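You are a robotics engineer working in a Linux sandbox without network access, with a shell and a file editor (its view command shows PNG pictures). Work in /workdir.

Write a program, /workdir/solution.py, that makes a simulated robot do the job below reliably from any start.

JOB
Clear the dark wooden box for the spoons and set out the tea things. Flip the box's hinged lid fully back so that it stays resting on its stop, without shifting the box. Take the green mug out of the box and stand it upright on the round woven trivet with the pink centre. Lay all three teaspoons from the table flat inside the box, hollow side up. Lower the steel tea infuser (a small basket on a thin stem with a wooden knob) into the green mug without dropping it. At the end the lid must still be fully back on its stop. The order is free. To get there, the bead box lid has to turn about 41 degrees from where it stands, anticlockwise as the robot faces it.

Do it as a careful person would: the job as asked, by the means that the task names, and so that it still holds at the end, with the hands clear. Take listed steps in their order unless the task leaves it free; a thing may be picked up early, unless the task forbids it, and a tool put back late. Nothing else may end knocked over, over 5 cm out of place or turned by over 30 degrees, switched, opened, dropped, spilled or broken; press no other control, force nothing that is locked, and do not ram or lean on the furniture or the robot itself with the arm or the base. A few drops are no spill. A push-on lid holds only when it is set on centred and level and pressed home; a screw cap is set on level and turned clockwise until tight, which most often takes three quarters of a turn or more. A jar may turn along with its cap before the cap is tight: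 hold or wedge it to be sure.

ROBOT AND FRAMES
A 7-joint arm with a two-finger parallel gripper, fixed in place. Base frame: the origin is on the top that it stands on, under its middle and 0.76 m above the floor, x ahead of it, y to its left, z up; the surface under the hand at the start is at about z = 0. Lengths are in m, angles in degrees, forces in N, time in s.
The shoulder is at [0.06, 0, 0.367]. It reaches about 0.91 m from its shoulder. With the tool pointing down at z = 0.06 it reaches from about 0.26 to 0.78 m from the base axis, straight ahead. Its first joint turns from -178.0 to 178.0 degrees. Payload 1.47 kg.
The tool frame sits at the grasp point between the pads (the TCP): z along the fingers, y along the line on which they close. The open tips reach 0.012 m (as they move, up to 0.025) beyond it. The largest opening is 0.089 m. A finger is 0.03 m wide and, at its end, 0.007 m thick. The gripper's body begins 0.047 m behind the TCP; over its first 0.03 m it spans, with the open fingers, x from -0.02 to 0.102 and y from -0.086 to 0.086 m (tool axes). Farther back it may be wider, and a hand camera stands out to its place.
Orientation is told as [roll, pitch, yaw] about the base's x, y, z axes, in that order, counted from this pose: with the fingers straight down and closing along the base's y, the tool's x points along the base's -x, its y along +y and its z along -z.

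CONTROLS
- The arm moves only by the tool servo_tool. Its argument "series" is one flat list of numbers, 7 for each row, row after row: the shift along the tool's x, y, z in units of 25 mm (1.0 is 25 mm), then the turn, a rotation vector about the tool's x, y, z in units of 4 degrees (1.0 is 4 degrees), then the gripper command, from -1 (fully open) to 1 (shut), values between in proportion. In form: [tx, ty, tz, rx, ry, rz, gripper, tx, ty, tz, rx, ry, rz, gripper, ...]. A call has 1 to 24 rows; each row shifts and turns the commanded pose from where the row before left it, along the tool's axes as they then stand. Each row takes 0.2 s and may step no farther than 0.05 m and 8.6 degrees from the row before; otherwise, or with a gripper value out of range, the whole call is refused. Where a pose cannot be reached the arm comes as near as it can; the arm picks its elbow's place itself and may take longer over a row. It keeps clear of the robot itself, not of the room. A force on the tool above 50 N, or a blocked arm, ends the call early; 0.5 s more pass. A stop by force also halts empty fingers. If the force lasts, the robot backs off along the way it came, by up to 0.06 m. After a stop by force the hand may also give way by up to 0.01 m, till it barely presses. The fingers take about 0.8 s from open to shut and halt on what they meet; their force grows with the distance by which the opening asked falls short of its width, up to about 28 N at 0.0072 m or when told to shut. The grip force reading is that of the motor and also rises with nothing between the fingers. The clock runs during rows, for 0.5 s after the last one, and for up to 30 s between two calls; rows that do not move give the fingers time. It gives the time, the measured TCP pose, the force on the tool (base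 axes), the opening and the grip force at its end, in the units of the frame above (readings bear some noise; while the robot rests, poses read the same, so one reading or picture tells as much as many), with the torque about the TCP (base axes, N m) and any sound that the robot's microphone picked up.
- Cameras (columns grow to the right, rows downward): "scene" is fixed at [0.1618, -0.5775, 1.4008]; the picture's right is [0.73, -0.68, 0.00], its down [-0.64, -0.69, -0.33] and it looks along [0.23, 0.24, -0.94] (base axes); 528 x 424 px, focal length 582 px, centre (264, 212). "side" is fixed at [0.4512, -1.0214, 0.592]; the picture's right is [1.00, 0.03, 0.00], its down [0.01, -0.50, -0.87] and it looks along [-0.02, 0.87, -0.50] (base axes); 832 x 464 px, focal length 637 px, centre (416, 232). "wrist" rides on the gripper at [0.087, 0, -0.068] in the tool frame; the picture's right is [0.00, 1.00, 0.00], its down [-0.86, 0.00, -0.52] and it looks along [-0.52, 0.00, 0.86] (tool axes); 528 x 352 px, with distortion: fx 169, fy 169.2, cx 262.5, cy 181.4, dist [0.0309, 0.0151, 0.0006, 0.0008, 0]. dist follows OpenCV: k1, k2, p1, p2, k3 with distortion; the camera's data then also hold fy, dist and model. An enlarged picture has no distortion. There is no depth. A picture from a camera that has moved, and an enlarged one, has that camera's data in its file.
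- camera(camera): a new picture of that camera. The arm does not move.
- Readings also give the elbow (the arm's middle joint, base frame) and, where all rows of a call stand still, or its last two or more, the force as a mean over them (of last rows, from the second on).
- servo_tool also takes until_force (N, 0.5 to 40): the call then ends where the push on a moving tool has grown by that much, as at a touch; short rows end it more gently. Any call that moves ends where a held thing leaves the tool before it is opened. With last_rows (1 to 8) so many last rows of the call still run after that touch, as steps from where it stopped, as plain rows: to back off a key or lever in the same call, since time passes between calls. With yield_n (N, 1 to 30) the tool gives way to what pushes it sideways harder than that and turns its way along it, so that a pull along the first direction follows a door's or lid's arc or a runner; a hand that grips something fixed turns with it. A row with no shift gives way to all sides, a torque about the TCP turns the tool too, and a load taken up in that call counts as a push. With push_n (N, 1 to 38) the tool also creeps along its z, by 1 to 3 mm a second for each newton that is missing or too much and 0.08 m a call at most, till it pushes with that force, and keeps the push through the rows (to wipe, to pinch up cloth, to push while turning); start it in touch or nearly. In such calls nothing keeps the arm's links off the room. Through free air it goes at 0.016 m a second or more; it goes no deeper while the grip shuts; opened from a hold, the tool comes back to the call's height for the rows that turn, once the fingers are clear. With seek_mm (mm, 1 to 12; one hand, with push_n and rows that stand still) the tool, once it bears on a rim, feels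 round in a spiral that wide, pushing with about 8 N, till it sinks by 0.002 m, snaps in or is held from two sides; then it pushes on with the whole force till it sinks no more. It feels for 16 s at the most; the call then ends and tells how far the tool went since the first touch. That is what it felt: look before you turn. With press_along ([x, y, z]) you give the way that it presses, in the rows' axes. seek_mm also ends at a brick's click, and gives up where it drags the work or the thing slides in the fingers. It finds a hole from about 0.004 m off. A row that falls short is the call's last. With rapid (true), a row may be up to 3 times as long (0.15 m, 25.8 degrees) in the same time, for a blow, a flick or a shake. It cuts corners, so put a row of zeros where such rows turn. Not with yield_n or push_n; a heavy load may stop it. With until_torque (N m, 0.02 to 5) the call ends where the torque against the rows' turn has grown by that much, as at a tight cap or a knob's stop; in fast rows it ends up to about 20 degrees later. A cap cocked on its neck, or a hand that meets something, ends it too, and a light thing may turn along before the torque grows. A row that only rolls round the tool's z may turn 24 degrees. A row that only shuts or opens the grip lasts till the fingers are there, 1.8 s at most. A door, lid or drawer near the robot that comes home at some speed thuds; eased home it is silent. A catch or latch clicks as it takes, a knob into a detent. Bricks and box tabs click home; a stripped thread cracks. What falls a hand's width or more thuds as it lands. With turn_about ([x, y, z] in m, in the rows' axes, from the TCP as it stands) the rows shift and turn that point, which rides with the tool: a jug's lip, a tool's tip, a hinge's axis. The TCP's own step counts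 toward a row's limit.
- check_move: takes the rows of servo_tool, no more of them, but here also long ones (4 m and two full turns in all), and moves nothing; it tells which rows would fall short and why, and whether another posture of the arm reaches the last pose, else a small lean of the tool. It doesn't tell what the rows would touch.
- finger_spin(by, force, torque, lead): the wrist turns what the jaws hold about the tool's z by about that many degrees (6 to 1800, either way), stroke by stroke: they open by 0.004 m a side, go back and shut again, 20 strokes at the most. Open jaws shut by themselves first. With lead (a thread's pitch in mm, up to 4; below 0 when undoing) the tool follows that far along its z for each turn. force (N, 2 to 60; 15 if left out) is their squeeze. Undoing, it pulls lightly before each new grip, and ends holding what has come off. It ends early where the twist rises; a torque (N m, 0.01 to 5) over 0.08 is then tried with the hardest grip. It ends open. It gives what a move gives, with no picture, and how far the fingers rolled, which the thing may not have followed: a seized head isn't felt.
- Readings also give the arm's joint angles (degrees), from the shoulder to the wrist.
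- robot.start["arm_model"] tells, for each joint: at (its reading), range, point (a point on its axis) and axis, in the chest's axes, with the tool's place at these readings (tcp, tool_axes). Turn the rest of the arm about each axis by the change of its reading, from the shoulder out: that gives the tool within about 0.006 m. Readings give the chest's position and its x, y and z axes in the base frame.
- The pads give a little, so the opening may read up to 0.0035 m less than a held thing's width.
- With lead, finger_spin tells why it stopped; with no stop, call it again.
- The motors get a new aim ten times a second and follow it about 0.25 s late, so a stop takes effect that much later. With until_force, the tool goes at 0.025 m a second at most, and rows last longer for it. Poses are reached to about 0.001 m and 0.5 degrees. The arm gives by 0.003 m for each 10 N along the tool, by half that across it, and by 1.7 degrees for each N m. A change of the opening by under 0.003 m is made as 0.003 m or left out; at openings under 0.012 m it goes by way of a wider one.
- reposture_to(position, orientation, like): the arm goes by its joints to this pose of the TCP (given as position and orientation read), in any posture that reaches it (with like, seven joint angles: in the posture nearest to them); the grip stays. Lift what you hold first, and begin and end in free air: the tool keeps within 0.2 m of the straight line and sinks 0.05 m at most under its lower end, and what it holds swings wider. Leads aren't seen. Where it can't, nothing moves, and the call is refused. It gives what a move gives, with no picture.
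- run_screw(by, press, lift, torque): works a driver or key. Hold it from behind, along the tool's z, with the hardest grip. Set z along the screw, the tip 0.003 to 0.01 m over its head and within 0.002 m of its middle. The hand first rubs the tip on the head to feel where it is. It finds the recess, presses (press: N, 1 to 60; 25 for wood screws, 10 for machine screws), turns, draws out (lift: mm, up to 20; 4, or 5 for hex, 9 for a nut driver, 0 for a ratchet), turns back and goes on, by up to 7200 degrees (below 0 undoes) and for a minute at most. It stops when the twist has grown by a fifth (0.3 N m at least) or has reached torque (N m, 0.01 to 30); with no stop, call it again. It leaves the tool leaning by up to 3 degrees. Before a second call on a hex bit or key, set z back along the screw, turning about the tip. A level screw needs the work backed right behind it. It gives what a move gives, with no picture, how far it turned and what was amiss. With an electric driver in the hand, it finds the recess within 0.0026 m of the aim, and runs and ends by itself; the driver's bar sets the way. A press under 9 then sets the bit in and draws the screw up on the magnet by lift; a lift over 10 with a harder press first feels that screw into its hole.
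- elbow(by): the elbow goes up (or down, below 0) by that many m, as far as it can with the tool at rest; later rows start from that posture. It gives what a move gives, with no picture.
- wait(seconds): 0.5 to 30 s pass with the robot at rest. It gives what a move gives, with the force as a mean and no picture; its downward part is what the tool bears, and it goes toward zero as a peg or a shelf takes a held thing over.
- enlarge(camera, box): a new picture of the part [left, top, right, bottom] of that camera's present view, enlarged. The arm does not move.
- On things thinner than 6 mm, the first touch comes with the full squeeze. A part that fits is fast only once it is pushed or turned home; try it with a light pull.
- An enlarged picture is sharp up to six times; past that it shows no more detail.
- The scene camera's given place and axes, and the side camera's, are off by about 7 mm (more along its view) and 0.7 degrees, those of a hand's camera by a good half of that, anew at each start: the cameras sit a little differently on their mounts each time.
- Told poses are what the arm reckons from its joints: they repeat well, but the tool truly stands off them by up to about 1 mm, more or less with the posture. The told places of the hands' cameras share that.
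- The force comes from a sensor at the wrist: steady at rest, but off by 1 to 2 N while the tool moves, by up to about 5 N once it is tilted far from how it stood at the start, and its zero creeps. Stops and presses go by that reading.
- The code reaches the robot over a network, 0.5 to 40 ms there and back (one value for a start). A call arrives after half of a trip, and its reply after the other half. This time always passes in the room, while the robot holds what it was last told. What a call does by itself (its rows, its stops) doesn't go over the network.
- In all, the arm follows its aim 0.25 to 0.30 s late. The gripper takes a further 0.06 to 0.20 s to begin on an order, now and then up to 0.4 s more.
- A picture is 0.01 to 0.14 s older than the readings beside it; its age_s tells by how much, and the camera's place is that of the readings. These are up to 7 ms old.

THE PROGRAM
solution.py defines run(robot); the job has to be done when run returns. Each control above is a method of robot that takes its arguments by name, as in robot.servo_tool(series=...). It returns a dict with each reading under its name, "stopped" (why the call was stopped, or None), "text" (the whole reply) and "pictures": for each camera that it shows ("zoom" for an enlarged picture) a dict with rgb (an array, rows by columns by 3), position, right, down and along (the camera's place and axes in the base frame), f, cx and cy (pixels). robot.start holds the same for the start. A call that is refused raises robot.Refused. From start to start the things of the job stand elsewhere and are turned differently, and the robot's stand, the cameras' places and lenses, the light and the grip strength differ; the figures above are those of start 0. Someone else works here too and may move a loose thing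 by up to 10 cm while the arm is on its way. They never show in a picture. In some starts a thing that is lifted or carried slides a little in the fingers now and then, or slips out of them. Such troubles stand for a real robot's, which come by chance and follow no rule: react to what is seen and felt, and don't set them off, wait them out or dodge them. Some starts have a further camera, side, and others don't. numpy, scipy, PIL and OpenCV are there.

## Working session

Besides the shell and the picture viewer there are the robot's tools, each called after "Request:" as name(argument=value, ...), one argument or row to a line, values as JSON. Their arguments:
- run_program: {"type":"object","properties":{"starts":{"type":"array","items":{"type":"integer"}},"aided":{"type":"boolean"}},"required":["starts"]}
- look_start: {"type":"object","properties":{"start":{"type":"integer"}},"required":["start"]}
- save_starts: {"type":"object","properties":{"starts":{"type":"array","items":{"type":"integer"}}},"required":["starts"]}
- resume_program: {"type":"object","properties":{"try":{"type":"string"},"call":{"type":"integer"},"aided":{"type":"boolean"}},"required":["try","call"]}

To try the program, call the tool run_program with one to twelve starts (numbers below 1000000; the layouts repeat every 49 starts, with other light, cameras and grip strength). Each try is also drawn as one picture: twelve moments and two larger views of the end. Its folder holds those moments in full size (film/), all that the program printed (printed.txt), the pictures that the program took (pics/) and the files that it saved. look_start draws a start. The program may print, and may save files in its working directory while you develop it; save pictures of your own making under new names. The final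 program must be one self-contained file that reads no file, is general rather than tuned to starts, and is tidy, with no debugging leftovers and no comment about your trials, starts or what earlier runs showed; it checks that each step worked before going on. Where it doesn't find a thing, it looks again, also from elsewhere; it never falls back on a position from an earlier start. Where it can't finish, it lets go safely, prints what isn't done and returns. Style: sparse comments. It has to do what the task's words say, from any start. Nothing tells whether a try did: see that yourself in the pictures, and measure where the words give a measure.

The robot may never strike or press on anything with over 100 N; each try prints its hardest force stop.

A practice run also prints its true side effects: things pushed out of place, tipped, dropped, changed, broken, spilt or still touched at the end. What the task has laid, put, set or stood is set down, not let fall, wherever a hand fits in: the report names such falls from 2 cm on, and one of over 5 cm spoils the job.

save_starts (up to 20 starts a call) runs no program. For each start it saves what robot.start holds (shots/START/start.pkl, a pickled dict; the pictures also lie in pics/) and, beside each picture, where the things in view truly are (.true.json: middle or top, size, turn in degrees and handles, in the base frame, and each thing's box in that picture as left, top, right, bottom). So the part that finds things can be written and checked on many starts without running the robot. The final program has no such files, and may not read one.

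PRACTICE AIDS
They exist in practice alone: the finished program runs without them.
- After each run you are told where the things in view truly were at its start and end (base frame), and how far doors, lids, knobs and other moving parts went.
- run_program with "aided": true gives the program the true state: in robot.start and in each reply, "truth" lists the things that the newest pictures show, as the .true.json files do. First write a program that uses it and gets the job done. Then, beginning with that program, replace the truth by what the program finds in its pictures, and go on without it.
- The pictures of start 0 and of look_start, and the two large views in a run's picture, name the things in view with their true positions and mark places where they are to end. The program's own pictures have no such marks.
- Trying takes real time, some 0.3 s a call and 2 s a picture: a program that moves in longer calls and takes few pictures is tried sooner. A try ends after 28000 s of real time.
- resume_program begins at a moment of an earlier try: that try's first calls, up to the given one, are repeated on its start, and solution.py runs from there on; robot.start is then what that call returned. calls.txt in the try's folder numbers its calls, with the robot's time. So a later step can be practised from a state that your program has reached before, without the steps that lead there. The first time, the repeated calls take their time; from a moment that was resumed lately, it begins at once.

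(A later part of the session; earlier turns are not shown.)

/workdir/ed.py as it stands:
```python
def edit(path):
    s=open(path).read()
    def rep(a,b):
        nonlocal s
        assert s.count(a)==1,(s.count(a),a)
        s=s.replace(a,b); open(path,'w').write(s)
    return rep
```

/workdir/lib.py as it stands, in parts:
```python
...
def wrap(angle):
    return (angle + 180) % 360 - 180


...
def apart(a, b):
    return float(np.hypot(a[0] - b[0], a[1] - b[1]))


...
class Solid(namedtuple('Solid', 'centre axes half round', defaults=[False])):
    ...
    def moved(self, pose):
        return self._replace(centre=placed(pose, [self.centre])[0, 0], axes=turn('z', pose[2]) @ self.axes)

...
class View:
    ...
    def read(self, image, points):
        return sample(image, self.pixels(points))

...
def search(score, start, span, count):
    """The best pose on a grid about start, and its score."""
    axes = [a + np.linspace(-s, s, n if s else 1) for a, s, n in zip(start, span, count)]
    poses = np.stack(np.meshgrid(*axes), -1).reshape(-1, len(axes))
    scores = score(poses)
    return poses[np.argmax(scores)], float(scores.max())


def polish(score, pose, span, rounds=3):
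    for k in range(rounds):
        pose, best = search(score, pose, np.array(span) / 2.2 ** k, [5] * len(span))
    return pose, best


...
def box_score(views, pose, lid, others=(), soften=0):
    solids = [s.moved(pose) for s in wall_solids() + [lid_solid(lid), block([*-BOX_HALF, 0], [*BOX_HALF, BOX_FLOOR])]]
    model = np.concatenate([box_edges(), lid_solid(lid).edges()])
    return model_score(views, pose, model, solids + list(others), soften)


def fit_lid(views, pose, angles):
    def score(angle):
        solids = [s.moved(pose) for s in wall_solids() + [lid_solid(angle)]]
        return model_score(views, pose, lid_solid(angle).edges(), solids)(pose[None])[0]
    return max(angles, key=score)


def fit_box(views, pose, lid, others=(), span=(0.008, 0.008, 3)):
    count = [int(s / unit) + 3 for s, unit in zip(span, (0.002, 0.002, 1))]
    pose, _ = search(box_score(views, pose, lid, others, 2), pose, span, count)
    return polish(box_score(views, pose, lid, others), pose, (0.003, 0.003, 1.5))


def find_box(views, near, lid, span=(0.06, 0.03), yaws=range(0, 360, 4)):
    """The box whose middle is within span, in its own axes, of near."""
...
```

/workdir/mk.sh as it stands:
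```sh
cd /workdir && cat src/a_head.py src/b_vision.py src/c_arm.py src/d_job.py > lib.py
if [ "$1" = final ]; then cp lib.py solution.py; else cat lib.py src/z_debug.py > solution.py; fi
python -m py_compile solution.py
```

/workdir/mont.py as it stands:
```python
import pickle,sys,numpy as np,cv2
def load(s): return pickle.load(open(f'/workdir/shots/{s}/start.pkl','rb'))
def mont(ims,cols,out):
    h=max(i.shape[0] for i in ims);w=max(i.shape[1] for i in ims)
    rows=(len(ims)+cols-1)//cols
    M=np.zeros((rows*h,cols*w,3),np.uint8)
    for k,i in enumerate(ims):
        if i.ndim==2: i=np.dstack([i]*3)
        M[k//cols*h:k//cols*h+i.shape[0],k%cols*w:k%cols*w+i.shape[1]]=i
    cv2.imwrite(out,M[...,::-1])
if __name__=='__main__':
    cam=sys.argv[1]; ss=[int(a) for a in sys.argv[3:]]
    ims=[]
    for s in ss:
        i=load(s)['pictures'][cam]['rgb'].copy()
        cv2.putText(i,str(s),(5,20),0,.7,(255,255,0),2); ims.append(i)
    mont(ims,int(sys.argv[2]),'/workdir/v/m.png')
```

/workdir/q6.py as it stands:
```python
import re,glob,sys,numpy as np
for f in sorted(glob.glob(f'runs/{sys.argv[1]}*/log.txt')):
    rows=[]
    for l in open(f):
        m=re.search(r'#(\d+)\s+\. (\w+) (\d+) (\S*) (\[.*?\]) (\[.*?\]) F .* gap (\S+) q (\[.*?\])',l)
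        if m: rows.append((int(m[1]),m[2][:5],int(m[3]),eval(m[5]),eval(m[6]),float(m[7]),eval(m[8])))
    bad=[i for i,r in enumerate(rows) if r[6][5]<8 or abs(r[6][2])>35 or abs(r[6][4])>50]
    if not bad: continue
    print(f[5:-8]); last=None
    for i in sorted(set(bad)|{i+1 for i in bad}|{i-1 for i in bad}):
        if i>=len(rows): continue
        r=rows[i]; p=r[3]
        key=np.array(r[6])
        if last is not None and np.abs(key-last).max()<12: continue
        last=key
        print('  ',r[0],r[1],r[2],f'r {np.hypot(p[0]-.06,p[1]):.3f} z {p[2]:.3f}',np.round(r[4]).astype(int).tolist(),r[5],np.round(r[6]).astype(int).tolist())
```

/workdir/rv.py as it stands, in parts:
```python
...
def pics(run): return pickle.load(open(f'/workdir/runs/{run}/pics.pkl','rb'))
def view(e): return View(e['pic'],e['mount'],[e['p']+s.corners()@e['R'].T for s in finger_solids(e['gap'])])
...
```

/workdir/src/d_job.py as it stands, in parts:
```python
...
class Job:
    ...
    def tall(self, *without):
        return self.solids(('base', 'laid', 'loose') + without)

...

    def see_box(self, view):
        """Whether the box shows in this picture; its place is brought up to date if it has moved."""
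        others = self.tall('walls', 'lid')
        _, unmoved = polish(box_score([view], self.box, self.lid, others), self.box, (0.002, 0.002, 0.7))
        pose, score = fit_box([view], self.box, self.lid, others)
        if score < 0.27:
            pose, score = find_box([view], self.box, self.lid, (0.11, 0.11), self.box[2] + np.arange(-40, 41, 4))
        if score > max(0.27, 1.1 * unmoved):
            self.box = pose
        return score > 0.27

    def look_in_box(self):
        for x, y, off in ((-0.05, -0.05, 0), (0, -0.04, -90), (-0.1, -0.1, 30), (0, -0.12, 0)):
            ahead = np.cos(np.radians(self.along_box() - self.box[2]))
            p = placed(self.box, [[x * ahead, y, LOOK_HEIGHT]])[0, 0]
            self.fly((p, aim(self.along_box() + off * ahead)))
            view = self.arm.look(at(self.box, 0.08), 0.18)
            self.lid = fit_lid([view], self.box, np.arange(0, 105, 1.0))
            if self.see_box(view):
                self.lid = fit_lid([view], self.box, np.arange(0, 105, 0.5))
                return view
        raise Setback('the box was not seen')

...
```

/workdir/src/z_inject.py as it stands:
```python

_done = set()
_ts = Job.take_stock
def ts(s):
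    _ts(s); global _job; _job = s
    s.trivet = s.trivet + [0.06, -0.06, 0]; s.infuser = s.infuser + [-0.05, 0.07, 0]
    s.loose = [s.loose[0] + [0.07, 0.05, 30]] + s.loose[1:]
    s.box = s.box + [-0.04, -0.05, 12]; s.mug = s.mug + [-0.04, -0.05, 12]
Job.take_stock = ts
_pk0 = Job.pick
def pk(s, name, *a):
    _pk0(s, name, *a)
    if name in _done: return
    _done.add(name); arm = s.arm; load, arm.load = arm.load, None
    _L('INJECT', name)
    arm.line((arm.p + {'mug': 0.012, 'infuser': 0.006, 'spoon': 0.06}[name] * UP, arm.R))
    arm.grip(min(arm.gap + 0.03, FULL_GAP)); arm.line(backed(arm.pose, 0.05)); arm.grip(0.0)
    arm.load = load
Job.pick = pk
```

```bash
cd /workdir && grep -n "fit_box\|fit_lid\|look \|> \|T bead\|!!" runs/022_start149/log.txt | sed -n 10,75p | cut -c1-170; cat rv.py | head -30
```

```text
30:  19.4 #21   look 6
33:  23.0 #24   look 7
36:  25.1 #27   look 8
39:  28.7 #30   look 9
40:  28.7 #30   = fit_box [[0.0258, 0.2944, 178.8599] 0.121]
41:  28.7 #30   = fit_box [[0.0395, 0.2929, 177.45] 0.126]
42:  28.7 #30   = fit_box [[0.0241, 0.2959, 177.4917] 0.135]
43:  28.7 #30   = fit_box [[0.0102, 0.2272, 158.25] 0.127]
44:  28.7 #30   = fit_box [[0.0181, 0.2249, 153.1591] 0.112]
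45:  28.7 #30   = fit_box [[0.7032, 0.0703, 0.036] 0.475]
46:  28.7 #30   = fit_box [[0.7031, 0.0703, 0.095] 0.475]
47:  28.7 #30   = fit_box [[0.7033, 0.0704, 359.936] 0.470]
48:  28.7 #30   = fit_box [[0.7033, 0.071, 179.8091] 0.248]
49:  28.7 #30   = fit_box [[0.7034, 0.0708, 179.75] 0.272]
52:  35.2 #33   look 10
55:  40.6 #36   look 11
57:  40.6 #36   = fit_box [[0.6993, 0.0692, -0.114] 0.468]
84:  40.6 #36 > open_lid
87:  55.7 #39   look 12
88:  55.7 #39   = fit_lid 79.000
89:  55.7 #39   = fit_box [[0.6623, 0.0189, 10.1169] 0.137]
90:  55.7 #39   = fit_box [[0.6994, 0.0651, 0.1227] 0.313]
91:  55.7 #39   = fit_box [[0.6991, 0.0652, 0.136] 0.313]
92:  55.7 #39   = fit_box [[0.6994, 0.0651, 0.1318] 0.312]
93:  55.7 #39   = fit_box [[0.6992, 0.0648, 2.3942] 0.287]
94:  55.7 #39   = fit_box [[0.7021, 0.0622, -4.519] 0.267]
95:  55.7 #39   = fit_lid 62.500
98:  60.6 #42   look 13
99:  60.6 #42   = fit_box [[0.7011, 0.0565, -0.014] 0.398]
100:  60.6 #42 !! the box is no longer where it was
101:  60.6 #42 > recover
102:  60.6 #42 > open_lid
107:  65.8 #47   look 14
108:  65.8 #47   = fit_lid 63.000
109:  65.8 #47   = fit_box [[0.6987, 0.0577, 0.0901] 0.318]
110:  65.8 #47   = fit_lid 65.500
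113:  69.7 #50   look 15
114:  69.7 #50   = fit_box [[0.7026, 0.0559, 0.4942] 0.365]
122:  85.2 #58   T bead box lid (0.7, 0.148, 0.133) None None 91.8 
123:  85.2 #58   look 16
124:  85.2 #58   = fit_lid 35.000
125:  85.2 #58   = fit_box [[0.7055, 0.0617, 0.0442] 0.275]
126:  85.2 #58   = fit_lid 95.000
127:  85.2 #58 !! the lid did not stay back
128:  85.2 #58 > recover
129:  85.2 #58 > open_lid
132:  87.0 #61   look 17
133:  87.0 #61   = fit_lid 95.000
134:  87.0 #61   = fit_box [[0.6983, 0.0687, 0.1483] 0.381]
135:  87.0 #61   = fit_lid 92.500
138:  90.9 #64   look 18
139:  90.9 #64   = fit_box [[0.7005, 0.0695, -0.2285] 0.510]
147: 101.8 #72   T bead box lid (0.7, 0.159, 0.132) None None 100.0 
148: 101.8 #72   look 19
149: 101.8 #72   = fit_lid 101.000
150: 101.8 #72   = fit_box [[0.699, 0.0684, -0.1107] 0.437]
151: 101.8 #72   = fit_lid 101.000
152: 101.8 #72 > move_mug
155: 104.2 #75   look 20
159: 106.3 #78   look 21
160: 106.3 #78   = fit_lid 101.000
161: 106.3 #78   = fit_box [[0.6983, 0.0687, -0.2967] 0.442]
162: 106.3 #78   = fit_lid 101.000
164: 106.3 #78 > pick
166: 109.6 #80   look 22
177: 122.0 #88 !! the thing slipped out of the fingers
import sys,glob,pickle
from lib import *
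from mont import mont
def pics(run): return pickle.load(open(f'/workdir/runs/{run}/pics.pkl','rb'))
def view(e): return View(e['pic'],e['mount'],[e['p']+s.corners()@e['R'].T for s in finger_solids(e['gap'])])
if __name__=='__main__':
    ims=[]
    for a in sys.argv[2:]:
        run,ks=a.split(':');P=pics(run)
        for k in ks.split(','):
            i=P[int(k)]['pic']['rgb'].copy(); cv2.putText(i,f'{run}:{k}',(5,16),0,.5,(255,255,0),1); ims.append(i)
    mont(ims,int(sys.argv[1]),'/workdir/v/m.png')
def draw(v,models,k=2,gam=1):
    i=cv2.resize((255*(v.rgb/255)**gam).astype(np.uint8),None,fx=k,fy=k,interpolation=cv2.INTER_CUBIC)
    for P,c in models:
        for a,b in (v.pixels(P)+.5)*k-.5: cv2.line(i,tuple(np.round(a*16).astype(int)),tuple(np.round((a+(b-a)*.6)*16).astype(int)),c,1,cv2.LINE_AA,4)
    return i
def put(pose,m): return placed(np.array(pose,float),m.reshape(-1,3))[0].reshape(-1,2,3)
def spm(z): return np.concatenate([pieces(l) for l in spoon_outline(0,z)])
```

```bash
cd /workdir && python - <<'E'
from ed import edit
rep=edit('src/d_job.py')
rep('''    def see_box(self, view):
        """Whether the box shows in this picture; its place is brought up to date if it has moved."""
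        others = self.tall('walls', 'lid')
        _, unmoved = polish(box_score([view], self.box, self.lid, others), self.box, (0.002, 0.002, 0.7))
        pose, score = fit_box([view], self.box, self.lid, others)
        if score < 0.27:
            pose, score = find_box([view], self.box, self.lid, (0.11, 0.11), self.box[2] + np.arange(-40, 41, 4))
        if score''','''    def locate_box(self, view, lid):
        found = [fit_box([view], self.box, lid, self.tall('walls', 'lid'))]
        if found[0][1] < 0.36:
            found.append(find_box([view], self.box, lid, (0.11, 0.11), self.box[2] + np.arange(-40, 41, 4)))
        return max(found, key=lambda f: f[1])

    def see_box(self, view):
        """Whether the box shows in this picture; its place is brought up to date if it has moved."""
        in_place = box_score([view], self.box, self.lid, self.tall('walls', 'lid'))
        _, unmoved = polish(in_place, self.box, (0.002, 0.002, 0.7))
        pose, score = self.locate_box(view, self.lid)
        if score''')
rep('''            self.lid = fit_lid([view], self.box, np.arange(0, 105, 1.0))
            if self''','''            lids = fit_lid([view], self.box, np.arange(0, 105, 1.0)), self.lid
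            self.lid = max(lids, key=lambda lid: self.locate_box(view, lid)[1])
            if self''')
E
sh mk.sh
cat > t21.py <<'E'
import sys,re,time,pickle,glob
from rv import *
from multiprocessing import Pool
def cases(run):
    L=open(f'runs/{run}/log.txt').read().split('\n'); out=[]
    for i,l in enumerate(L):
        m=re.search(r'look (\d+)',l)
        if m:
            nxt=[x for x in L[i+1:i+4]]
            if 'fit_lid' in nxt[0] and 'fit_box' in nxt[1] and 'fit_lid' in nxt[2]:
                b=eval(re.search(r'\[\[(.*?)\]',nxt[1])[1]); out.append((run,int(m[1]),np.array(b),float(nxt[2].split()[-1])))
    return out[:2]+out[-1:]
def work(c):
    run,k,box,lid=c; v=view(pics(run)[k]); rng=np.random.default_rng(k+len(run)); res=[]
    for mode in ('same','moved','moved small','lid'):
        j=Job.__new__(Job); j.box,j.lid=box.copy(),(59.0 if lid<80 else 100.0); j.mug=j.infuser=j.held=None; j.loose=j.laid=[]
        a=rng.uniform(0,6.28)
        if mode=='moved': j.box=box+[0.08*np.cos(a),0.08*np.sin(a),rng.uniform(-25,25)]
        if mode=='moved small': j.box=box+[0.02*np.cos(a),0.02*np.sin(a),rng.uniform(-6,6)]
        if mode=='lid': j.lid=159-j.lid
        t=time.time()
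        lids=fit_lid([v],j.box,np.arange(0,105,1.0)),j.lid
        j.lid=max(lids,key=lambda l:j.locate_box(v,l)[1]); ok=j.see_box(v); j.lid=fit_lid([v],j.box,np.arange(0,105,.5))
        res.append(f'{mode}: {int(ok)} {apart(j.box,box)*1000:.0f}mm {wrap(j.box[2]-box[2]):.0f}d lid{j.lid-lid:+.0f} {time.time()-t:.0f}s')
    return f'{run} {k} '+' | '.join(res)
if __name__=='__main__':
    C=sum((cases(f.split('/')[1]) for f in sorted(glob.glob('runs/016*/log.txt'))),[])
    with Pool(4) as p:
        for r in p.imap(work,C): print(r,flush=True)
E
nproc; timeout 560 python t21.py
```

```text
2
016_start0 12 same: 1 0mm 0d lid-0 1s | moved: 1 0mm -0d lid-0 6s | moved small: 1 0mm -0d lid-0 4s | lid: 1 0mm 0d lid-0 2s
016_start0 14 same: 1 0mm 0d lid-0 1s | moved: 1 0mm 0d lid-0 5s | moved small: 1 0mm 0d lid-0 3s | lid: 1 0mm 0d lid-0 1s
016_start0 97 same: 1 0mm 0d lid+0 0s | moved: 1 2mm -0d lid-0 6s | moved small: 1 2mm 0d lid-0 3s | lid: 1 0mm 0d lid+0 2s
016_start1 12 same: 1 0mm 0d lid+0 1s | moved: 1 0mm -0d lid+0 2s | moved small: 1 0mm -0d lid+0 2s | lid: 1 0mm 0d lid+0 1s
016_start1 14 same: 1 0mm 0d lid-0 1s | moved: 1 0mm -0d lid-0 6s | moved small: 1 0mm 0d lid-0 3s | lid: 1 0mm 0d lid-0 2s
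016_start1 38 same: 1 0mm 0d lid-0 1s | moved: 1 0mm 0d lid-0 4s | moved small: 1 0mm -0d lid-0 2s | lid: 1 0mm 0d lid-0 1s
016_start21 15 same: 1 0mm 0d lid+0 1s | moved: 1 0mm 0d lid+0 4s | moved small: 1 0mm -0d lid+0 3s | lid: 1 0mm 0d lid+0 2s
016_start21 17 same: 1 0mm 0d lid+0 1s | moved: 1 1mm -0d lid-0 4s | moved small: 1 8mm -0d lid-0 2s | lid: 1 0mm 0d lid+0 2s
016_start21 41 same: 1 0mm 0d lid-0 1s | moved: 1 0mm -0d lid-0 3s | moved small: 1 20mm 1d lid-0 1s | lid: 1 0mm 0d lid-0 1s
016_start23 12 same: 1 0mm 0d lid+0 1s | moved: 1 0mm 0d lid+0 3s | moved small: 1 7mm -0d lid+0 1s | lid: 1 0mm 0d lid+0 2s
016_start23 14 same: 1 0mm 0d lid-0 1s | moved: 1 0mm -0d lid-0 2s | moved small: 1 0mm -0d lid-0 4s | lid: 1 0mm 0d lid-0 2s
016_start23 39 same: 1 0mm 0d lid-0 1s | moved: 1 0mm -0d lid-0 3s | moved small: 1 8mm 0d lid-0 1s | lid: 1 0mm 0d lid-0 1s
016_start24 12 same: 1 0mm 0d lid+0 1s | moved: 1 0mm -0d lid+0 3s | moved small: 1 0mm 0d lid+0 3s | lid: 1 0mm 0d lid+0 2s
016_start24 14 same: 1 0mm 0d lid-0 1s | moved: 1 0mm 0d lid-0 2s | moved small: 1 0mm 0d lid-0 3s | lid: 1 0mm 0d lid-0 2s
016_start24 37 same: 1 0mm 0d lid+0 1s | moved: 1 2mm -0d lid-0 2s | moved small: 1 2mm -0d lid-0 2s | lid: 1 0mm 0d lid+0 1s
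016_start25 12 same: 1 0mm 0d lid-0 1s | moved: 1 0mm -0d lid-0 4s | moved small: 1 0mm -0d lid-0 2s | lid: 1 0mm 0d lid-0 2s
016_start25 14 same: 1 0mm 0d lid+0 1s | moved: 1 1mm -0d lid-0 3s | moved small: 1 1mm -0d lid-0 4s | lid: 1 0mm 0d lid+0 1s
016_start25 37 same: 1 0mm 0d lid+0 1s | moved: 1 1mm -0d lid-0 4s | moved small: 1 1mm -0d lid-0 3s | lid: 1 0mm 0d lid+0 1s
016_start26 12 same: 1 0mm 0d lid+0 1s | moved: 1 0mm 0d lid+0 3s | moved small: 1 0mm -0d lid+0 2s | lid: 1 0mm 0d lid+0 1s
016_start26 14 same: 1 0mm 0d lid+0 1s | moved: 1 1mm -0d lid-0 2s | moved small: 1 1mm -0d lid-0 4s | lid: 1 0mm 0d lid+0 1s
016_start26 37 same: 1 0mm 0d lid-0 1s | moved: 1 0mm -0d lid-0 4s | moved small: 1 0mm 0d lid-0 5s | lid: 1 0mm 0d lid-0 1s
016_start3 12 same: 1 0mm 0d lid+0 1s | moved: 1 0mm 0d lid+0 3s | moved small: 1 0mm 0d lid+0 3s | lid: 1 0mm 0d lid+0 2s
016_start3 14 same: 1 0mm 0d lid-0 1s | moved: 1 0mm -0d lid-0 6s | moved small: 1 0mm 0d lid-0 5s | lid: 1 0mm 0d lid-0 1s
016_start3 40 same: 1 0mm 0d lid-0 0s | moved: 1 0mm 0d lid-0 2s | moved small: 1 20mm -0d lid-0 0s | lid: 1 0mm 0d lid-0 1s
016_start34 15 same: 1 0mm 0d lid+0 1s | moved: 1 0mm 0d lid+0 4s | moved small: 1 0mm 0d lid+0 3s | lid: 1 0mm 0d lid+0 2s
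016_start34 17 same: 1 0mm 0d lid-0 0s | moved: 1 0mm -0d lid-0 2s | moved small: 1 8mm 0d lid-0 1s | lid: 1 0mm 0d lid-0 1s
016_start34 44 same: 1 0mm 0d lid-0 1s | moved: 1 0mm -0d lid-0 3s | moved small: 1 1mm -0d lid-0 3s | lid: 1 0mm 0d lid-0 2s
016_start35 12 same: 1 0mm 0d lid-0 1s | moved: 1 0mm 0d lid-0 3s | moved small: 1 0mm 0d lid+0 2s | lid: 1 0mm 0d lid-0 1s
016_start35 14 same: 1 0mm 0d lid+0 1s | moved: 1 1mm -0d lid-0 3s | moved small: 1 1mm -0d lid-0 5s | lid: 1 0mm 0d lid+0 1s
016_start35 41 same: 1 0mm 0d lid+0 1s | moved: 1 1mm -0d lid-0 4s | moved small: 1 20mm 1d lid-32 1s | lid: 1 0mm 0d lid+0 1s
016_start41 15 same: 1 0mm 0d lid-0 1s | moved: 1 0mm -0d lid-0 4s | moved small: 1 0mm 0d lid+0 2s | lid: 1 0mm 0d lid-0 2s
016_start41 17 same: 1 0mm 0d lid-0 0s | moved: 1 0mm 0d lid-0 1s | moved small: 1 8mm 0d lid-1 2s | lid: 1 0mm 0d lid-0 1s
016_start41 41 same: 1 0mm 0d lid-0 1s | moved: 1 0mm -0d lid-0 4s | moved small: 1 20mm 1d lid-0 1s | lid: 1 0mm 0d lid-0 2s
016_start5 15 same: 1 0mm 0d lid-0 1s | moved: 1 0mm 0d lid-0 2s | moved small: 1 0mm 0d lid-0 4s | lid: 1 0mm 0d lid-0 1s
016_start5 17 same: 1 0mm 0d lid+0 1s | moved: 1 1mm -0d lid-0 4s | moved small: 1 1mm -0d lid-0 3s | lid: 1 0mm 0d lid+0 1s
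016_start5 41 same: 1 0mm 0d lid+0 1s | moved: 1 1mm -0d lid-0 3s | moved small: 1 1mm -0d lid-0 2s | lid: 1 0mm 0d lid+0 1s
```

```bash
cd /workdir && python - <<'E'
from ed import edit
rep=edit('src/d_job.py')
rep('''        found = [fit_box([view], self.box, lid, self.tall('walls', 'lid'))]
        if found[0][1] < 0.36:
            found.append(find_box([view], self.box, lid, (0.11, 0.11), self.box[2] + np.arange(-40, 41, 4)))
        return max(found, key=lambda f: f[1])
''','''        close = fit_box([view], self.box, lid, self.tall('walls', 'lid'))
        span, swing = (0.035, 8) if close[1] > 0.36 else (0.11, 40)
        wide = find_box([view], self.box, lid, (span, span), self.box[2] + np.arange(-swing, swing + 1, 4))
        return max(close, wide, key=lambda f: f[1])
''')
E
sh mk.sh
cat > t22.py <<'E'
import sys,re,time,pickle,glob
from rv import *
from multiprocessing import Pool
def cases(run):
    L=open(f'runs/{run}/log.txt').read().split('\n'); out=[]; lid=59; n=0
    for i,l in enumerate(L):
        if 'fit_lid' in l: lid=float(l.split()[-1])
        m=re.search(r'look (\d+)',l)
        if m and int(m[1])>11:
            nxt=L[i+1:i+4]
            if 'fit_box' in nxt[0]: k=0
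            elif 'fit_lid' in nxt[0] and 'fit_box' in nxt[1]: k=1; lid=float(nxt[0].split()[-1])
            else: continue
            b=eval(re.search(r'\[\[(.*?)\]',nxt[k])[1]); out.append((run,int(m[1]),np.array(b),lid,k,float(nxt[k].split()[-1][:-1])))
    return out
def work(c):
    run,k,box,lid,kind,sc=c; v=view(pics(run)[k]); rng=np.random.default_rng(k+len(run)); res=[]; bad=False
    for mode in ('same','moved small'):
        j=Job.__new__(Job); j.box,j.lid=box.copy(),(59.0 if lid<80 else 100.0); j.mug=j.infuser=j.held=None; j.loose=j.laid=[]
        a=rng.uniform(0,6.28)
        if mode=='moved small': j.box=box+[0.02*np.cos(a),0.02*np.sin(a),rng.uniform(-6,6)]
        t=time.time(); b0=j.box
        ok=j.see_box(v)
        bad|= (not ok) or apart(j.box,box)>0.003 or (mode=='same' and j.box is not b0)
        res.append(f'{mode}: {int(ok)} {apart(j.box,box)*1000:.0f}mm {wrap(j.box[2]-box[2]):.0f}d {time.time()-t:.0f}s')
    return bad,f'{run} {k} kind{kind} {sc} '+' | '.join(res)
if __name__=='__main__':
    C=sum((cases(f.split('/')[1]) for f in sorted(glob.glob('runs/016*/log.txt')+glob.glob('runs/014*/log.txt')+glob.glob('runs/013_start14/log.txt'))),[])
    print(len(C)); n=0
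    with Pool(2) as p:
        for bad,r in p.imap(work,C):
            n+=1
            if bad or n%40==0: print(n,bad,r,flush=True)
E
timeout 570 python t22.py
```

```text
275
11 True 013_start14 32 kind0 0.326 same: 1 0mm 0d 0s | moved small: 1 6mm -0d 0s
40 False 014_start22 22 kind0 0.429 same: 1 0mm 0d 0s | moved small: 1 0mm 0d 0s
44 True 014_start22 30 kind0 0.388 same: 1 0mm 0d 0s | moved small: 1 5mm -1d 0s
51 True 014_start32 22 kind0 0.428 same: 1 0mm 0d 0s | moved small: 1 8mm -0d 0s
75 True 014_start34 32 kind0 0.43 same: 1 0mm 0d 0s | moved small: 1 4mm -0d 0s
80 False 014_start35 12 kind1 0.547 same: 1 0mm 0d 0s | moved small: 1 0mm -0d 0s
84 True 014_start35 22 kind0 0.531 same: 1 0mm 0d 0s | moved small: 1 8mm 0d 0s
92 True 014_start36 13 kind0 0.49 same: 1 0mm 0d 0s | moved small: 1 9mm -1d 0s
108 True 014_start41 26 kind0 0.392 same: 1 0mm 0d 0s | moved small: 1 23mm -0d 0s
120 False 014_start47 38 kind1 0.519 same: 1 0mm 0d 0s | moved small: 1 1mm -0d 1s
126 True 014_start48 26 kind0 0.418 same: 1 0mm 0d 0s | moved small: 1 10mm 0d 0s
130 True 014_start48 34 kind0 0.414 same: 1 0mm 0d 0s | moved small: 1 8mm -0d 0s
139 True 014_start6 29 kind0 0.463 same: 1 0mm 0d 0s | moved small: 1 8mm -0d 0s
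148 True 016_start0 22 kind0 0.436 same: 1 0mm 0d 0s | moved small: 1 9mm -0d 0s
150 True 016_start0 26 kind0 0.434 same: 1 0mm 0d 0s | moved small: 1 5mm -0d 0s
160 False 016_start1 23 kind1 0.513 same: 1 0mm 0d 0s | moved small: 1 0mm 0d 0s
163 True 016_start1 30 kind0 0.46 same: 1 0mm 0d 0s | moved small: 1 4mm -0d 0s
170 True 016_start21 26 kind0 0.497 same: 1 0mm 0d 0s | moved small: 1 8mm -0d 0s
192 True 016_start24 22 kind0 0.453 same: 1 0mm 0d 0s | moved small: 1 3mm 0d 0s
200 False 016_start25 13 kind0 0.487 same: 1 0mm 0d 0s | moved small: 1 0mm -0d 0s
214 True 016_start26 22 kind0 0.427 same: 1 0mm 0d 0s | moved small: 1 8mm -0d 0s
216 True 016_start26 26 kind0 0.449 same: 1 0mm 0d 0s | moved small: 1 8mm 0d 0s
240 False 016_start34 37 kind0 0.45 same: 1 0mm 0d 0s | moved small: 1 0mm 0d 0s
247 True 016_start35 22 kind0 0.491 same: 1 0mm 0d 0s | moved small: 1 9mm 0d 0s
```

Request:
run_program(
  starts=[216,220,241,221],
  aided=true,
)

```text
start 216: the program ran to its end; ended at 299 s after 185 calls; force stops 0; side effects: none; picture: runs/026_start216/film.png
truly, at the start (base frame, m): bead box lid middle [0.498, -0.35, 0.124], turned to 58.6 degrees (shut 0.0, open 100.0); mug middle [0.476, -0.37, 0.054], turned -45.0 degrees; round weaving middle [0.476, -0.001, 0.021], turned -45.0 degrees; teaspoon middle [0.12, -0.206, 0.007], turned 116.0 degrees; bead box top [0.474, -0.374, 0.006], turned -45.0 degrees; teaspoon middle [0.262, -0.38, 0.007], turned -171.0 degrees; teaspoon middle [0.369, -0.15, 0.007], turned -52.0 degrees; filled tea infuser middle [0.752, -0.314, 0.07], turned 63.0 degrees; ten-centimetre embroidery hoop middle [0.535, -0.094, 0.005], turned 114.0 degrees; ten-centimetre embroidery hoop outer ring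 middle [0.539, -0.092, 0.005], turned 114.0 degrees; coral yarn ball middle [0.623, -0.025, 0.056], turned -45.0 degrees
truly, at the end (base frame, m): bead box lid middle [0.537, -0.311, 0.132], turned to 100.0 degrees (shut 0.0, open 100.0); mug middle [0.495, -0.012, 0.07], turned -44.0 degrees; round weaving middle [0.476, 0.0, 0.019], turned -45.0 degrees; teaspoon middle [0.435, -0.384, 0.013], turned 134.0 degrees; bead box top [0.474, -0.374, 0.006], turned -45.0 degrees; teaspoon middle [0.473, -0.349, 0.013], turned 134.0 degrees; teaspoon middle [0.485, -0.397, 0.013], turned -45.0 degrees; filled tea infuser middle [0.481, 0.003, 0.099], turned 27.0 degrees; bead box middle [0.474, -0.374, 0.028], turned -45.0 degrees; count key middle [0.636, -0.368, 0.02], slid to -0.0 (shut 0.0, open 0.003); row counter middle [0.647, -0.357, 0.01], turned -45.0 degrees; ten-centimetre embroidery hoop middle [0.535, -0.094, 0.005], turned 114.0 degrees; ten-centimetre embroidery hoop outer ring middle [0.539, -0.092, 0.005], turned 114.0 degrees; smallest embroidery hoop middle [0.631, -0.144, 0.014], turned 55.0 degrees; smallest embroidery hoop outer ring middle [0.635, -0.146, 0.014], turned 55.0 degrees; plain bamboo ring middle [0.631, -0.141, 0.005], turned -45.0 degrees
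truly, parts that move: bead box lid turns from 0 (shut) to 100 (open) degrees: 58.6 at the start, 58.6 to 100 on the way, 100 at the end; tea bag tag turns from -35 (shut) to 35 (open) degrees: 1.2 at the start, -1 to 1.2 on the way, -0.1 at the end; count key slides from 0 (shut) to 3 (open) mm: -0 at the start, -0 to -0 on the way, -0 at the end; red clear key slides from 0 (shut) to 3 (open) mm: -0 at the start, -0 to -0 on the way, -0 at the end; smallest embroidery hoop screw turns from 0 (shut) to 360 (open) degrees: 0 at the start, 0 to 0 on the way, 0 at the end; ten-centimetre embroidery hoop screw turns from 0 (shut) to 360 (open) degrees: 0 at the start, 0 to 0 on the way, 0 at the end; pattern book cover turns from 0 (shut) to 175 (open) degrees: -0 at the start, -0 to -0 on the way, -0 at the end; small spray bottle trigger turns from 0 (shut) to 20 (open) degrees: -0 at the start, -0 to -0 on the way, -0 at the end
All done.
clock 298.7 real 1024 cpu 36

start 220: the program ran to its end; ended at 296 s after 188 calls; force stops 0; side effects: none; picture: runs/026_start220/film.png
truly, at the start (base frame, m): bead box lid middle [0.498, -0.35, 0.124], turned to 58.6 degrees (shut 0.0, open 100.0); mug middle [0.476, -0.37, 0.054], turned -45.0 degrees; round weaving middle [0.476, -0.001, 0.021], turned -45.0 degrees; teaspoon middle [0.337, -0.479, 0.007], turned 124.0 degrees; teaspoon middle [0.082, -0.222, 0.007], turned 110.0 degrees; teaspoon middle [0.255, -0.066, 0.007], turned 177.0 degrees; filled tea infuser middle [0.8, -0.128, 0.07], turned -77.0 degrees; ten-centimetre embroidery hoop middle [0.535, -0.094, 0.005], turned 114.0 degrees; ten-centimetre embroidery hoop outer ring middle [0.539, -0.092, 0.005], turned 114.0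 degrees; coral yarn ball middle [0.623, -0.025, 0.056], turned -45.0 degrees; smallest embroidery hoop middle [0.631, -0.144, 0.014], turned 55.0 degrees; smallest embroidery hoop outer ring middle [0.635, -0.146, 0.014], turned 55.0 degrees; plain bamboo ring middle [0.631, -0.141, 0.005], turned -45.0 degrees; short speckled yarn middle [0.358, 0.044, 0.005]; thick speckled yarn middle [0.328, 0.039, 0.007]; long speckled yarn middle [0.351, 0.053, 0.006]
truly, at the end (base frame, m): bead box lid middle [0.537, -0.311, 0.132], turned to 100.0 degrees (shut 0.0, open 100.0); mug middle [0.495, -0.006, 0.07], turned -44.0 degrees; round weaving middle [0.477, 0.0, 0.019], turned -45.0 degrees; teaspoon middle [0.483, -0.396, 0.013], turned 135.0 degrees; bead box top [0.474, -0.374, 0.006], turned -45.0 degrees; teaspoon middle [0.435, -0.382, 0.013], turned 134.0 degrees; teaspoon middle [0.473, -0.349, 0.013], turned 135.0 degrees; filled tea infuser middle [0.482, 0.007, 0.099], turned -126.0 degrees; bead box middle [0.474, -0.374, 0.028], turned -45.0 degrees; row counter middle [0.647, -0.357, 0.01], turned -45.0 degrees; ten-centimetre embroidery hoop middle [0.535, -0.094, 0.005], turned 114.0 degrees; ten-centimetre embroidery hoop outer ring middle [0.539, -0.092, 0.005], turned 114.0 degrees; smallest embroidery hoop middle [0.631, -0.144, 0.014], turned 55.0 degrees; smallest embroidery hoop outer ring middle [0.635, -0.146, 0.014], turned 55.0 degrees; plain bamboo ring middle [0.631, -0.141, 0.005], turned -45.0 degrees; smallest embroidery hoop screw middle [0.675, -0.166, 0.014], turned to 0.0 degrees (shut 0.0, open 360.0)
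truly, parts that move: bead box lid turns from 0 (shut) to 100 (open) degrees: 58.6 at the start, 58.6 to 100 on the way, 100 at the end; tea bag tag turns from -35 (shut) to 35 (open) degrees: 1.2 at the start, -0.6 to 1.2 on the way, -0.1 at the end; ten-centimetre embroidery hoop screw turns from 0 (shut) to 360 (open) degrees: 0 at the start, 0 to 0 on the way, 0 at the end; count key slides from 0 (shut) to 3 (open) mm: -0 at the start, -0 to -0 on the way, -0 at the end; red clear key slides from 0 (shut) to 3 (open) mm: -0 at the start, -0 to -0 on the way, -0 at the end; smallest embroidery hoop screw turns from 0 (shut) to 360 (open) degrees: 0 at the start, 0 to 0 on the way, 0 at the end; pattern book cover turns from 0 (shut) to 175 (open) degrees: -0 at the start, -0 to -0 on the way, -0 at the end; small spray bottle trigger turns from 0 (shut) to 20 (open) degrees: -0 at the start, -0 to -0 on the way, -0 at the end
All done.
clock 295.8 real 1019 cpu 36

start 241: the program ran to its end; ended at 295 s after 184 calls; force stops 0; side effects: none; picture: runs/026_start241/film.png
truly, at the start (base frame, m): bead box lid middle [0.7, 0.105, 0.124], turned to 58.6 degrees (shut 0.0, open 100.0); mug middle [0.698, 0.075, 0.054], turned 0.0 degrees; round weaving middle [0.437, 0.336, 0.021], turned 0.0 degrees; teaspoon middle [0.47, -0.078, 0.007], turned -21.0 degrees; bead box top [0.7, 0.07, 0.006], turned 0.0 degrees; teaspoon middle [0.231, 0.114, 0.007], turned -19.0 degrees; teaspoon middle [0.452, 0.175, 0.007], turned 29.0 degrees; filled tea infuser middle [0.692, 0.25, 0.07], turned 69.0 degrees
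truly, at the end (base frame, m): bead box lid middle [0.7, 0.159, 0.132], turned to 100.0 degrees (shut 0.0, open 100.0); mug middle [0.453, 0.342, 0.07], turned 1.0 degrees; round weaving middle [0.437, 0.337, 0.019], turned -1.0 degrees; teaspoon middle [0.723, 0.036, 0.013], turned 0.0 degrees; bead box top [0.7, 0.07, 0.006], turned 0.0 degrees; teaspoon middle [0.68, 0.061, 0.013], turned 1.0 degrees; teaspoon middle [0.724, 0.086, 0.013], turned 0.0 degrees; filled tea infuser middle [0.435, 0.342, 0.099], turned 90.0 degrees; bead box middle [0.7, 0.07, 0.028], turned 0.0 degrees; row counter middle [0.81, 0.205, 0.01], turned 0.0 degrees; ten-centimetre embroidery hoop middle [0.545, 0.311, 0.005], turned 159.0 degrees; ten-centimetre embroidery hoop outer ring middle [0.546, 0.316, 0.005], turned 159.0 degrees; smallest embroidery hoop middle [0.648, 0.344, 0.014], turned 100.0 degrees; smallest embroidery hoop outer ring middle [0.652, 0.345, 0.014], turned 100.0 degrees; plain bamboo ring middle [0.646, 0.346, 0.005], turned 0.0 degrees; smallest embroidery hoop screw middle [0.695, 0.359, 0.014], turned to 0.0 degrees (shut 0.0, open 360.0)
truly, parts that move: bead box lid turns from 0 (shut) to 100 (open) degrees: 58.6 at the start, 58.6 to 100 on the way, 100 at the end; tea bag tag turns from -35 (shut) to 35 (open) degrees: 1.2 at the start, 0.1 to 1.2 on the way, 0.1 at the end; count key slides from 0 (shut) to 3 (open) mm: -0 at the start, -0 to -0 on the way, -0 at the end; smallest embroidery hoop screw turns from 0 (shut) to 360 (open) degrees: 0 at the start, 0 to 0 on the way, 0 at the end; ten-centimetre embroidery hoop screw turns from 0 (shut) to 360 (open) degrees: 0 at the start, 0 to 0 on the way, 0 at the end; red clear key slides from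 0 (shut) to 3 (open) mm: -0 at the start, -0 to -0 on the way, -0 at the end
All done.
clock 294.9 real 1001 cpu 35

start 221: the program ran to its end; ended at 285 s after 185 calls; force stops 0; side effects: none; picture: runs/026_start221/film.png
truly, at the start (base frame, m): bead box lid middle [0.7, 0.105, 0.124], turned to 58.6 degrees (shut 0.0, open 100.0); mug middle [0.698, 0.075, 0.054], turned 0.0 degrees; round weaving middle [0.437, 0.336, 0.021], turned 0.0 degrees; teaspoon middle [0.584, -0.086, 0.007], turned -145.0 degrees; bead box top [0.7, 0.07, 0.006], turned 0.0 degrees; teaspoon middle [0.248, -0.011, 0.007], turned -116.0 degrees; teaspoon middle [0.341, 0.115, 0.007], turned -169.0 degrees; filled tea infuser middle [0.813, 0.293, 0.07], turned 111.0 degrees
truly, at the end (base frame, m): bead box lid middle [0.7, 0.159, 0.132], turned to 100.0 degrees (shut 0.0, open 100.0); mug middle [0.453, 0.345, 0.07], turned 1.0 degrees; round weaving middle [0.438, 0.337, 0.019], turned -1.0 degrees; teaspoon middle [0.723, 0.061, 0.013], turned 180.0 degrees; bead box top [0.7, 0.07, 0.006], turned 0.0 degrees; teaspoon middle [0.678, 0.088, 0.013], turned -180.0 degrees; teaspoon middle [0.68, 0.037, 0.013], turned 179.0 degrees; filled tea infuser middle [0.432, 0.345, 0.099], turned 72.0 degrees; bead box middle [0.7, 0.07, 0.028], turned 0.0 degrees; count key middle [0.81, 0.189, 0.02], slid to -0.0 (shut 0.0, open 0.003); row counter middle [0.81, 0.205, 0.01], turned 0.0 degrees; red clear key middle [0.825, 0.223, 0.02], slid to -0.0 (shut 0.0, open 0.003); ten-centimetre embroidery hoop middle [0.545, 0.312, 0.005], turned 159.0 degrees; ten-centimetre embroidery hoop outer ring middle [0.547, 0.316, 0.005], turned 159.0 degrees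; smallest embroidery hoop middle [0.648, 0.344, 0.014], turned 100.0 degrees; smallest embroidery hoop outer ring middle [0.652, 0.345, 0.014], turned 100.0 degrees
truly, parts that move: bead box lid turns from 0 (shut) to 100 (open) degrees: 58.6 at the start, 58.6 to 100 on the way, 100 at the end; tea bag tag turns from -35 (shut) to 35 (open) degrees: 1.2 at the start, -0.1 to 1.2 on the way, 0 at the end; smallest embroidery hoop screw turns from 0 (shut) to 360 (open) degrees: 0 at the start, 0 to 0 on the way, 0 at the end; ten-centimetre embroidery hoop screw turns from 0 (shut) to 360 (open) degrees: 0 at the start, 0 to 0 on the way, 0 at the end; count key slides from 0 (shut) to 3 (open) mm: -0 at the start, -0 to -0 on the way, -0 at the end; red clear key slides from 0 (shut) to 3 (open) mm: -0 at the start, -0 to -0 on the way, -0 at the end
All done.
clock 284.6 real 1000 cpu 32
```

```bash
cd /workdir && for r in runs/026*; do echo $r; grep -B1 -A2 "\. elbow" $r/log.txt | grep -v EXTRA | cut -c1-200 | sed 's/stopped in.*//' ; grep -c "REFUSED" $r/log.txt; grep "check_move" $r/log.txt | grep -vc "every row"; done
```

```text
runs/026_start216
1
0
runs/026_start220
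 186.8 #116   . servo_tool 2  [0.2527, -0.0651, 0.0251] [0.0, 0.1, 176.9] F [-0.6, -0.3, -0.3] [0.05, -0.11, -0.01] gap 0.0063 q [-6.9, 21.9, -17.7, 175.4, -22.2, -17.7, 1.0]    5.7s
 187.6 #117   . elbow 0  [0.2527, -0.065, 0.0252] [0.0, 0.1, 176.9] F [-0.8, -0.3, -0.5] [0.05, -0.14, -0.01] gap 0.0063 q [-6.9, 21.9, -17.7, 175.4, -22.2, -17.7, 1.0]    3.6s
 189.6 #118   . servo_tool 7  [0.2509, -0.0642, 0.1071] [-0.1, 0.0, 176.8] F [-0.7, -0.3, -0.8] [0.04, -0.12, -0.01] gap 0.0063 q [-1.2, -19.4, -30.9, 181.2, -32.6, 18.3, 3.8]    9.7s
1
0
runs/026_start221
 172.2 #113   . servo_tool 2  [0.2595, 0.0093, 0.0253] [-0.1, 0.0, -117.4] F [-0.7, -0.3, 0.6] [0.07, -0.1, -0.01] gap 0.0085 q [17.5, 22.7, -22.1, 175.5, -27.2, -18.6, -39.6]    5.8s
 173.1 #114   . elbow 0  [0.2595, 0.0093, 0.0253] [-0.1, 0.0, -117.4] F [-0.6, -0.4, 0.6] [0.08, -0.09, -0.02] gap 0.0085 q [17.5, 22.7, -22.1, 175.5, -27.2, -18.6, -39.6]    3.6s
 175.0 #115   . servo_tool 7  [0.2583, 0.0086, 0.1063] [0.0, 0.2, -117.9] F [-0.5, 0.1, -0.2] [0.0, -0.06, -0.02] gap 0.0085 q [24.7, -20.7, -39.3, 181.1, -41.0, 19.7, -35.5]    8.5s
0
0
runs/026_start241
0
0
```

```bash
cd /workdir && python q6.py 026 | grep -v "z 0.[23]" | head -60; grep -B3 -A3 REFUSED runs/026_start216/log.txt runs/026_start220/log.txt | cut -c1-220
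```

```text
026_start216
   82 servo 8 r 0.211 z 0.107 [0, 0, 116] 0.03 [-50, -18, -37, 179, -35, 18, 11]
   84 servo 15 r 0.213 z 0.032 [0, 0, 116] 0.03 [21, -38, -124, 165, -104, 32, 61]
   89 servo 7 r 0.212 z 0.107 [0, 0, 116] 0.0069 [-22, -33, -75, 175, -68, 35, 33]
   90 servo 22 r 0.535 z 0.114 [3, 0, 135] 0.0069 [86, -50, -123, 109, -57, 54, 37]
   134 servo 8 r 0.341 z 0.107 [0, 0, 128] 0.0303 [-28, 6, 2, 155, -1, 19, 27]
   136 servo 15 r 0.342 z 0.033 [0, 0, 128] 0.0303 [-26, 23, 0, 153, -2, 4, 28]
   141 servo 7 r 0.342 z 0.107 [0, 0, 128] 0.0069 [-27, 6, 1, 155, 0, 19, 26]
026_start220
   83 servo 8 r 0.221 z 0.108 [0, 0, 110] 0.0304 [-49, -18, -51, 176, -43, 21, 12]
   85 servo 15 r 0.223 z 0.033 [0, 0, 110] 0.0304 [7, -42, -121, 164, -102, 37, 53]
   90 servo 7 r 0.221 z 0.107 [0, 0, 110] 0.0066 [-27, -36, -81, 173, -72, 38, 31]
   91 servo 24 r 0.534 z 0.112 [3, 0, 135] 0.0066 [83, -54, -119, 109, -61, 58, 39]
   110 servo 8 r 0.202 z 0.107 [0, 0, 177] 0.0304 [-1, -19, -30, 181, -32, 19, 3]
   112 servo 15 r 0.205 z 0.032 [0, 0, 177] 0.0304 [-7, 19, -18, 176, -23, -15, 1]
   118 servo 7 r 0.201 z 0.107 [0, 0, 177] 0.0063 [-1, -19, -31, 181, -33, 18, 4]
   125 servo 11 r 0.536 z 0.113 [-4, 0, 135] 0.0129 [-11, 37, -33, 111, 35, 43, -21]
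026_start221
   81 servo 8 r 0.301 z 0.107 [0, 0, -169] 0.0303 [20, 0, 3, 163, 0, 17, 11]
   83 servo 15 r 0.302 z 0.033 [0, 0, -169] 0.0303 [21, 20, 0, 160, -3, 0, 13]
   88 servo 7 r 0.302 z 0.107 [0, 0, -169] 0.0068 [19, 0, 4, 163, 0, 17, 11]
   107 servo 15 r 0.199 z 0.107 [0, 0, -118] 0.0299 [24, -21, -37, 181, -39, 20, -36]
   109 servo 15 r 0.200 z 0.034 [0, 0, -117] 0.0299 [18, 19, -23, 176, -28, -16, -40]
   115 servo 7 r 0.198 z 0.106 [0, 0, -118] 0.0085 [25, -21, -39, 181, -41, 20, -36]
   116 servo 23 r 0.647 z 0.114 [-4, 0, -180] 0.0085 [30, 55, -34, 79, 38, 57, -14]
   168 servo 2 r 0.801 z 0.158 [0, 36, -158] 0.015 [26, 60, -7, 68, 15, 16, -10]
   173 servo 20 r 0.506 z 0.178 [0, 36, 162] 0.015 [116, 36, -64, 132, -8, 22, 85]
026_start241
   133 servo 12 r 0.204 z 0.107 [0, 0, 160] 0.0297 [88, -50, -83, 175, -79, 51, 102]
   135 servo 15 r 0.205 z 0.032 [0, 0, 160] 0.0297 [114, -51, -117, 167, -107, 47, 119]
   140 servo 7 r 0.203 z 0.107 [-1, 0, 159] 0.0069 [86, -48, -83, 176, -79, 48, 102]
   141 servo 24 r 0.602 z 0.111 [0, 0, 177] 0.0069 [140, -68, -114, 90, -66, 68, 43]
runs/026_start216/log.txt- 118.4 #75   look 19
runs/026_start216/log.txt- 118.4 #75   = find_mug [[0.4824, 0.0004, 320.0] True]
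runs/026_start216/log.txt- 118.4 #75 > move_spoon
runs/026_start216/log.txt: 118.4 #76   . reposture_to REFUSED it found no way there; nothing moved
runs/026_start216/log.txt- 123.5 #77   . servo_tool 22  [0.1348, -0.2594, 0.2989] [-0.4, -0.2, 106.3] F [-0.3, 0.3, 0.4] [-0.06, -0.04, 0.0] gap 0.0888 q [-45.6, -44.0, -25.4, 155.0, -18.4, 67.3, 16.6]    21.6s
runs/026_start216/log.txt- 124.3 #78   . servo_tool 1  [0.1351, -0.2594, 0.2998] [0.0, 0.2, 105.9] F [-0.2, 0.3, 0.5] [-0.05, -0.01, 0.0] gap 0.0888 q [-45.8, -44.3, -24.9, 155.2, -18.6, 67.3, 17.3]    3.6s
runs/026_start216/log.txt- 124.3 #79   look 20
--
runs/026_start220/log.txt- 121.3 #75   look 19
runs/026_start220/log.txt- 121.3 #75   = find_mug [[0.4843, 0.0081, 316.0] True]
runs/026_start220/log.txt- 121.3 #75 > move_spoon
runs/026_start220/log.txt: 121.3 #76   . reposture_to REFUSED it found no way there; nothing moved
runs/026_start220/log.txt- 126.8 #77   . servo_tool 24  [0.0876, -0.268, 0.3003] [-0.3, 0.0, 96.0] F [-0.6, -0.2, -0.2] [0.02, -0.1, 0.0] gap 0.0889 q [-51.7, -45.8, -28.6, 154.8, -21.4, 68.6, 19.6]    24.2s
runs/026_start220/log.txt- 127.6 #78   . servo_tool 1  [0.087, -0.2691, 0.2999] [0.4, 0.0, 95.5] F [-0.6, 0.0, -0.1] [0.0, -0.09, 0.0] gap 0.0889 q [-51.9, -45.3, -28.2, 154.7, -21.6, 68.5, 20.3]    2.9s
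runs/026_start220/log.txt- 128.3 #79   . servo_tool 1  [0.0869, -0.2692, 0.2999] [-0.3, 0.0, 95.5] F [-0.6, -0.2, -0.2] [0.03, -0.11, 0.0] gap 0.0889 q [-51.9, -45.5, -28.7, 154.7, -21.3, 68.4, 19.8]    3.5s
```

```bash
cd /workdir && sh mk.sh; cat src/z_inject.py >> solution.py
```

```text
(no output)
```

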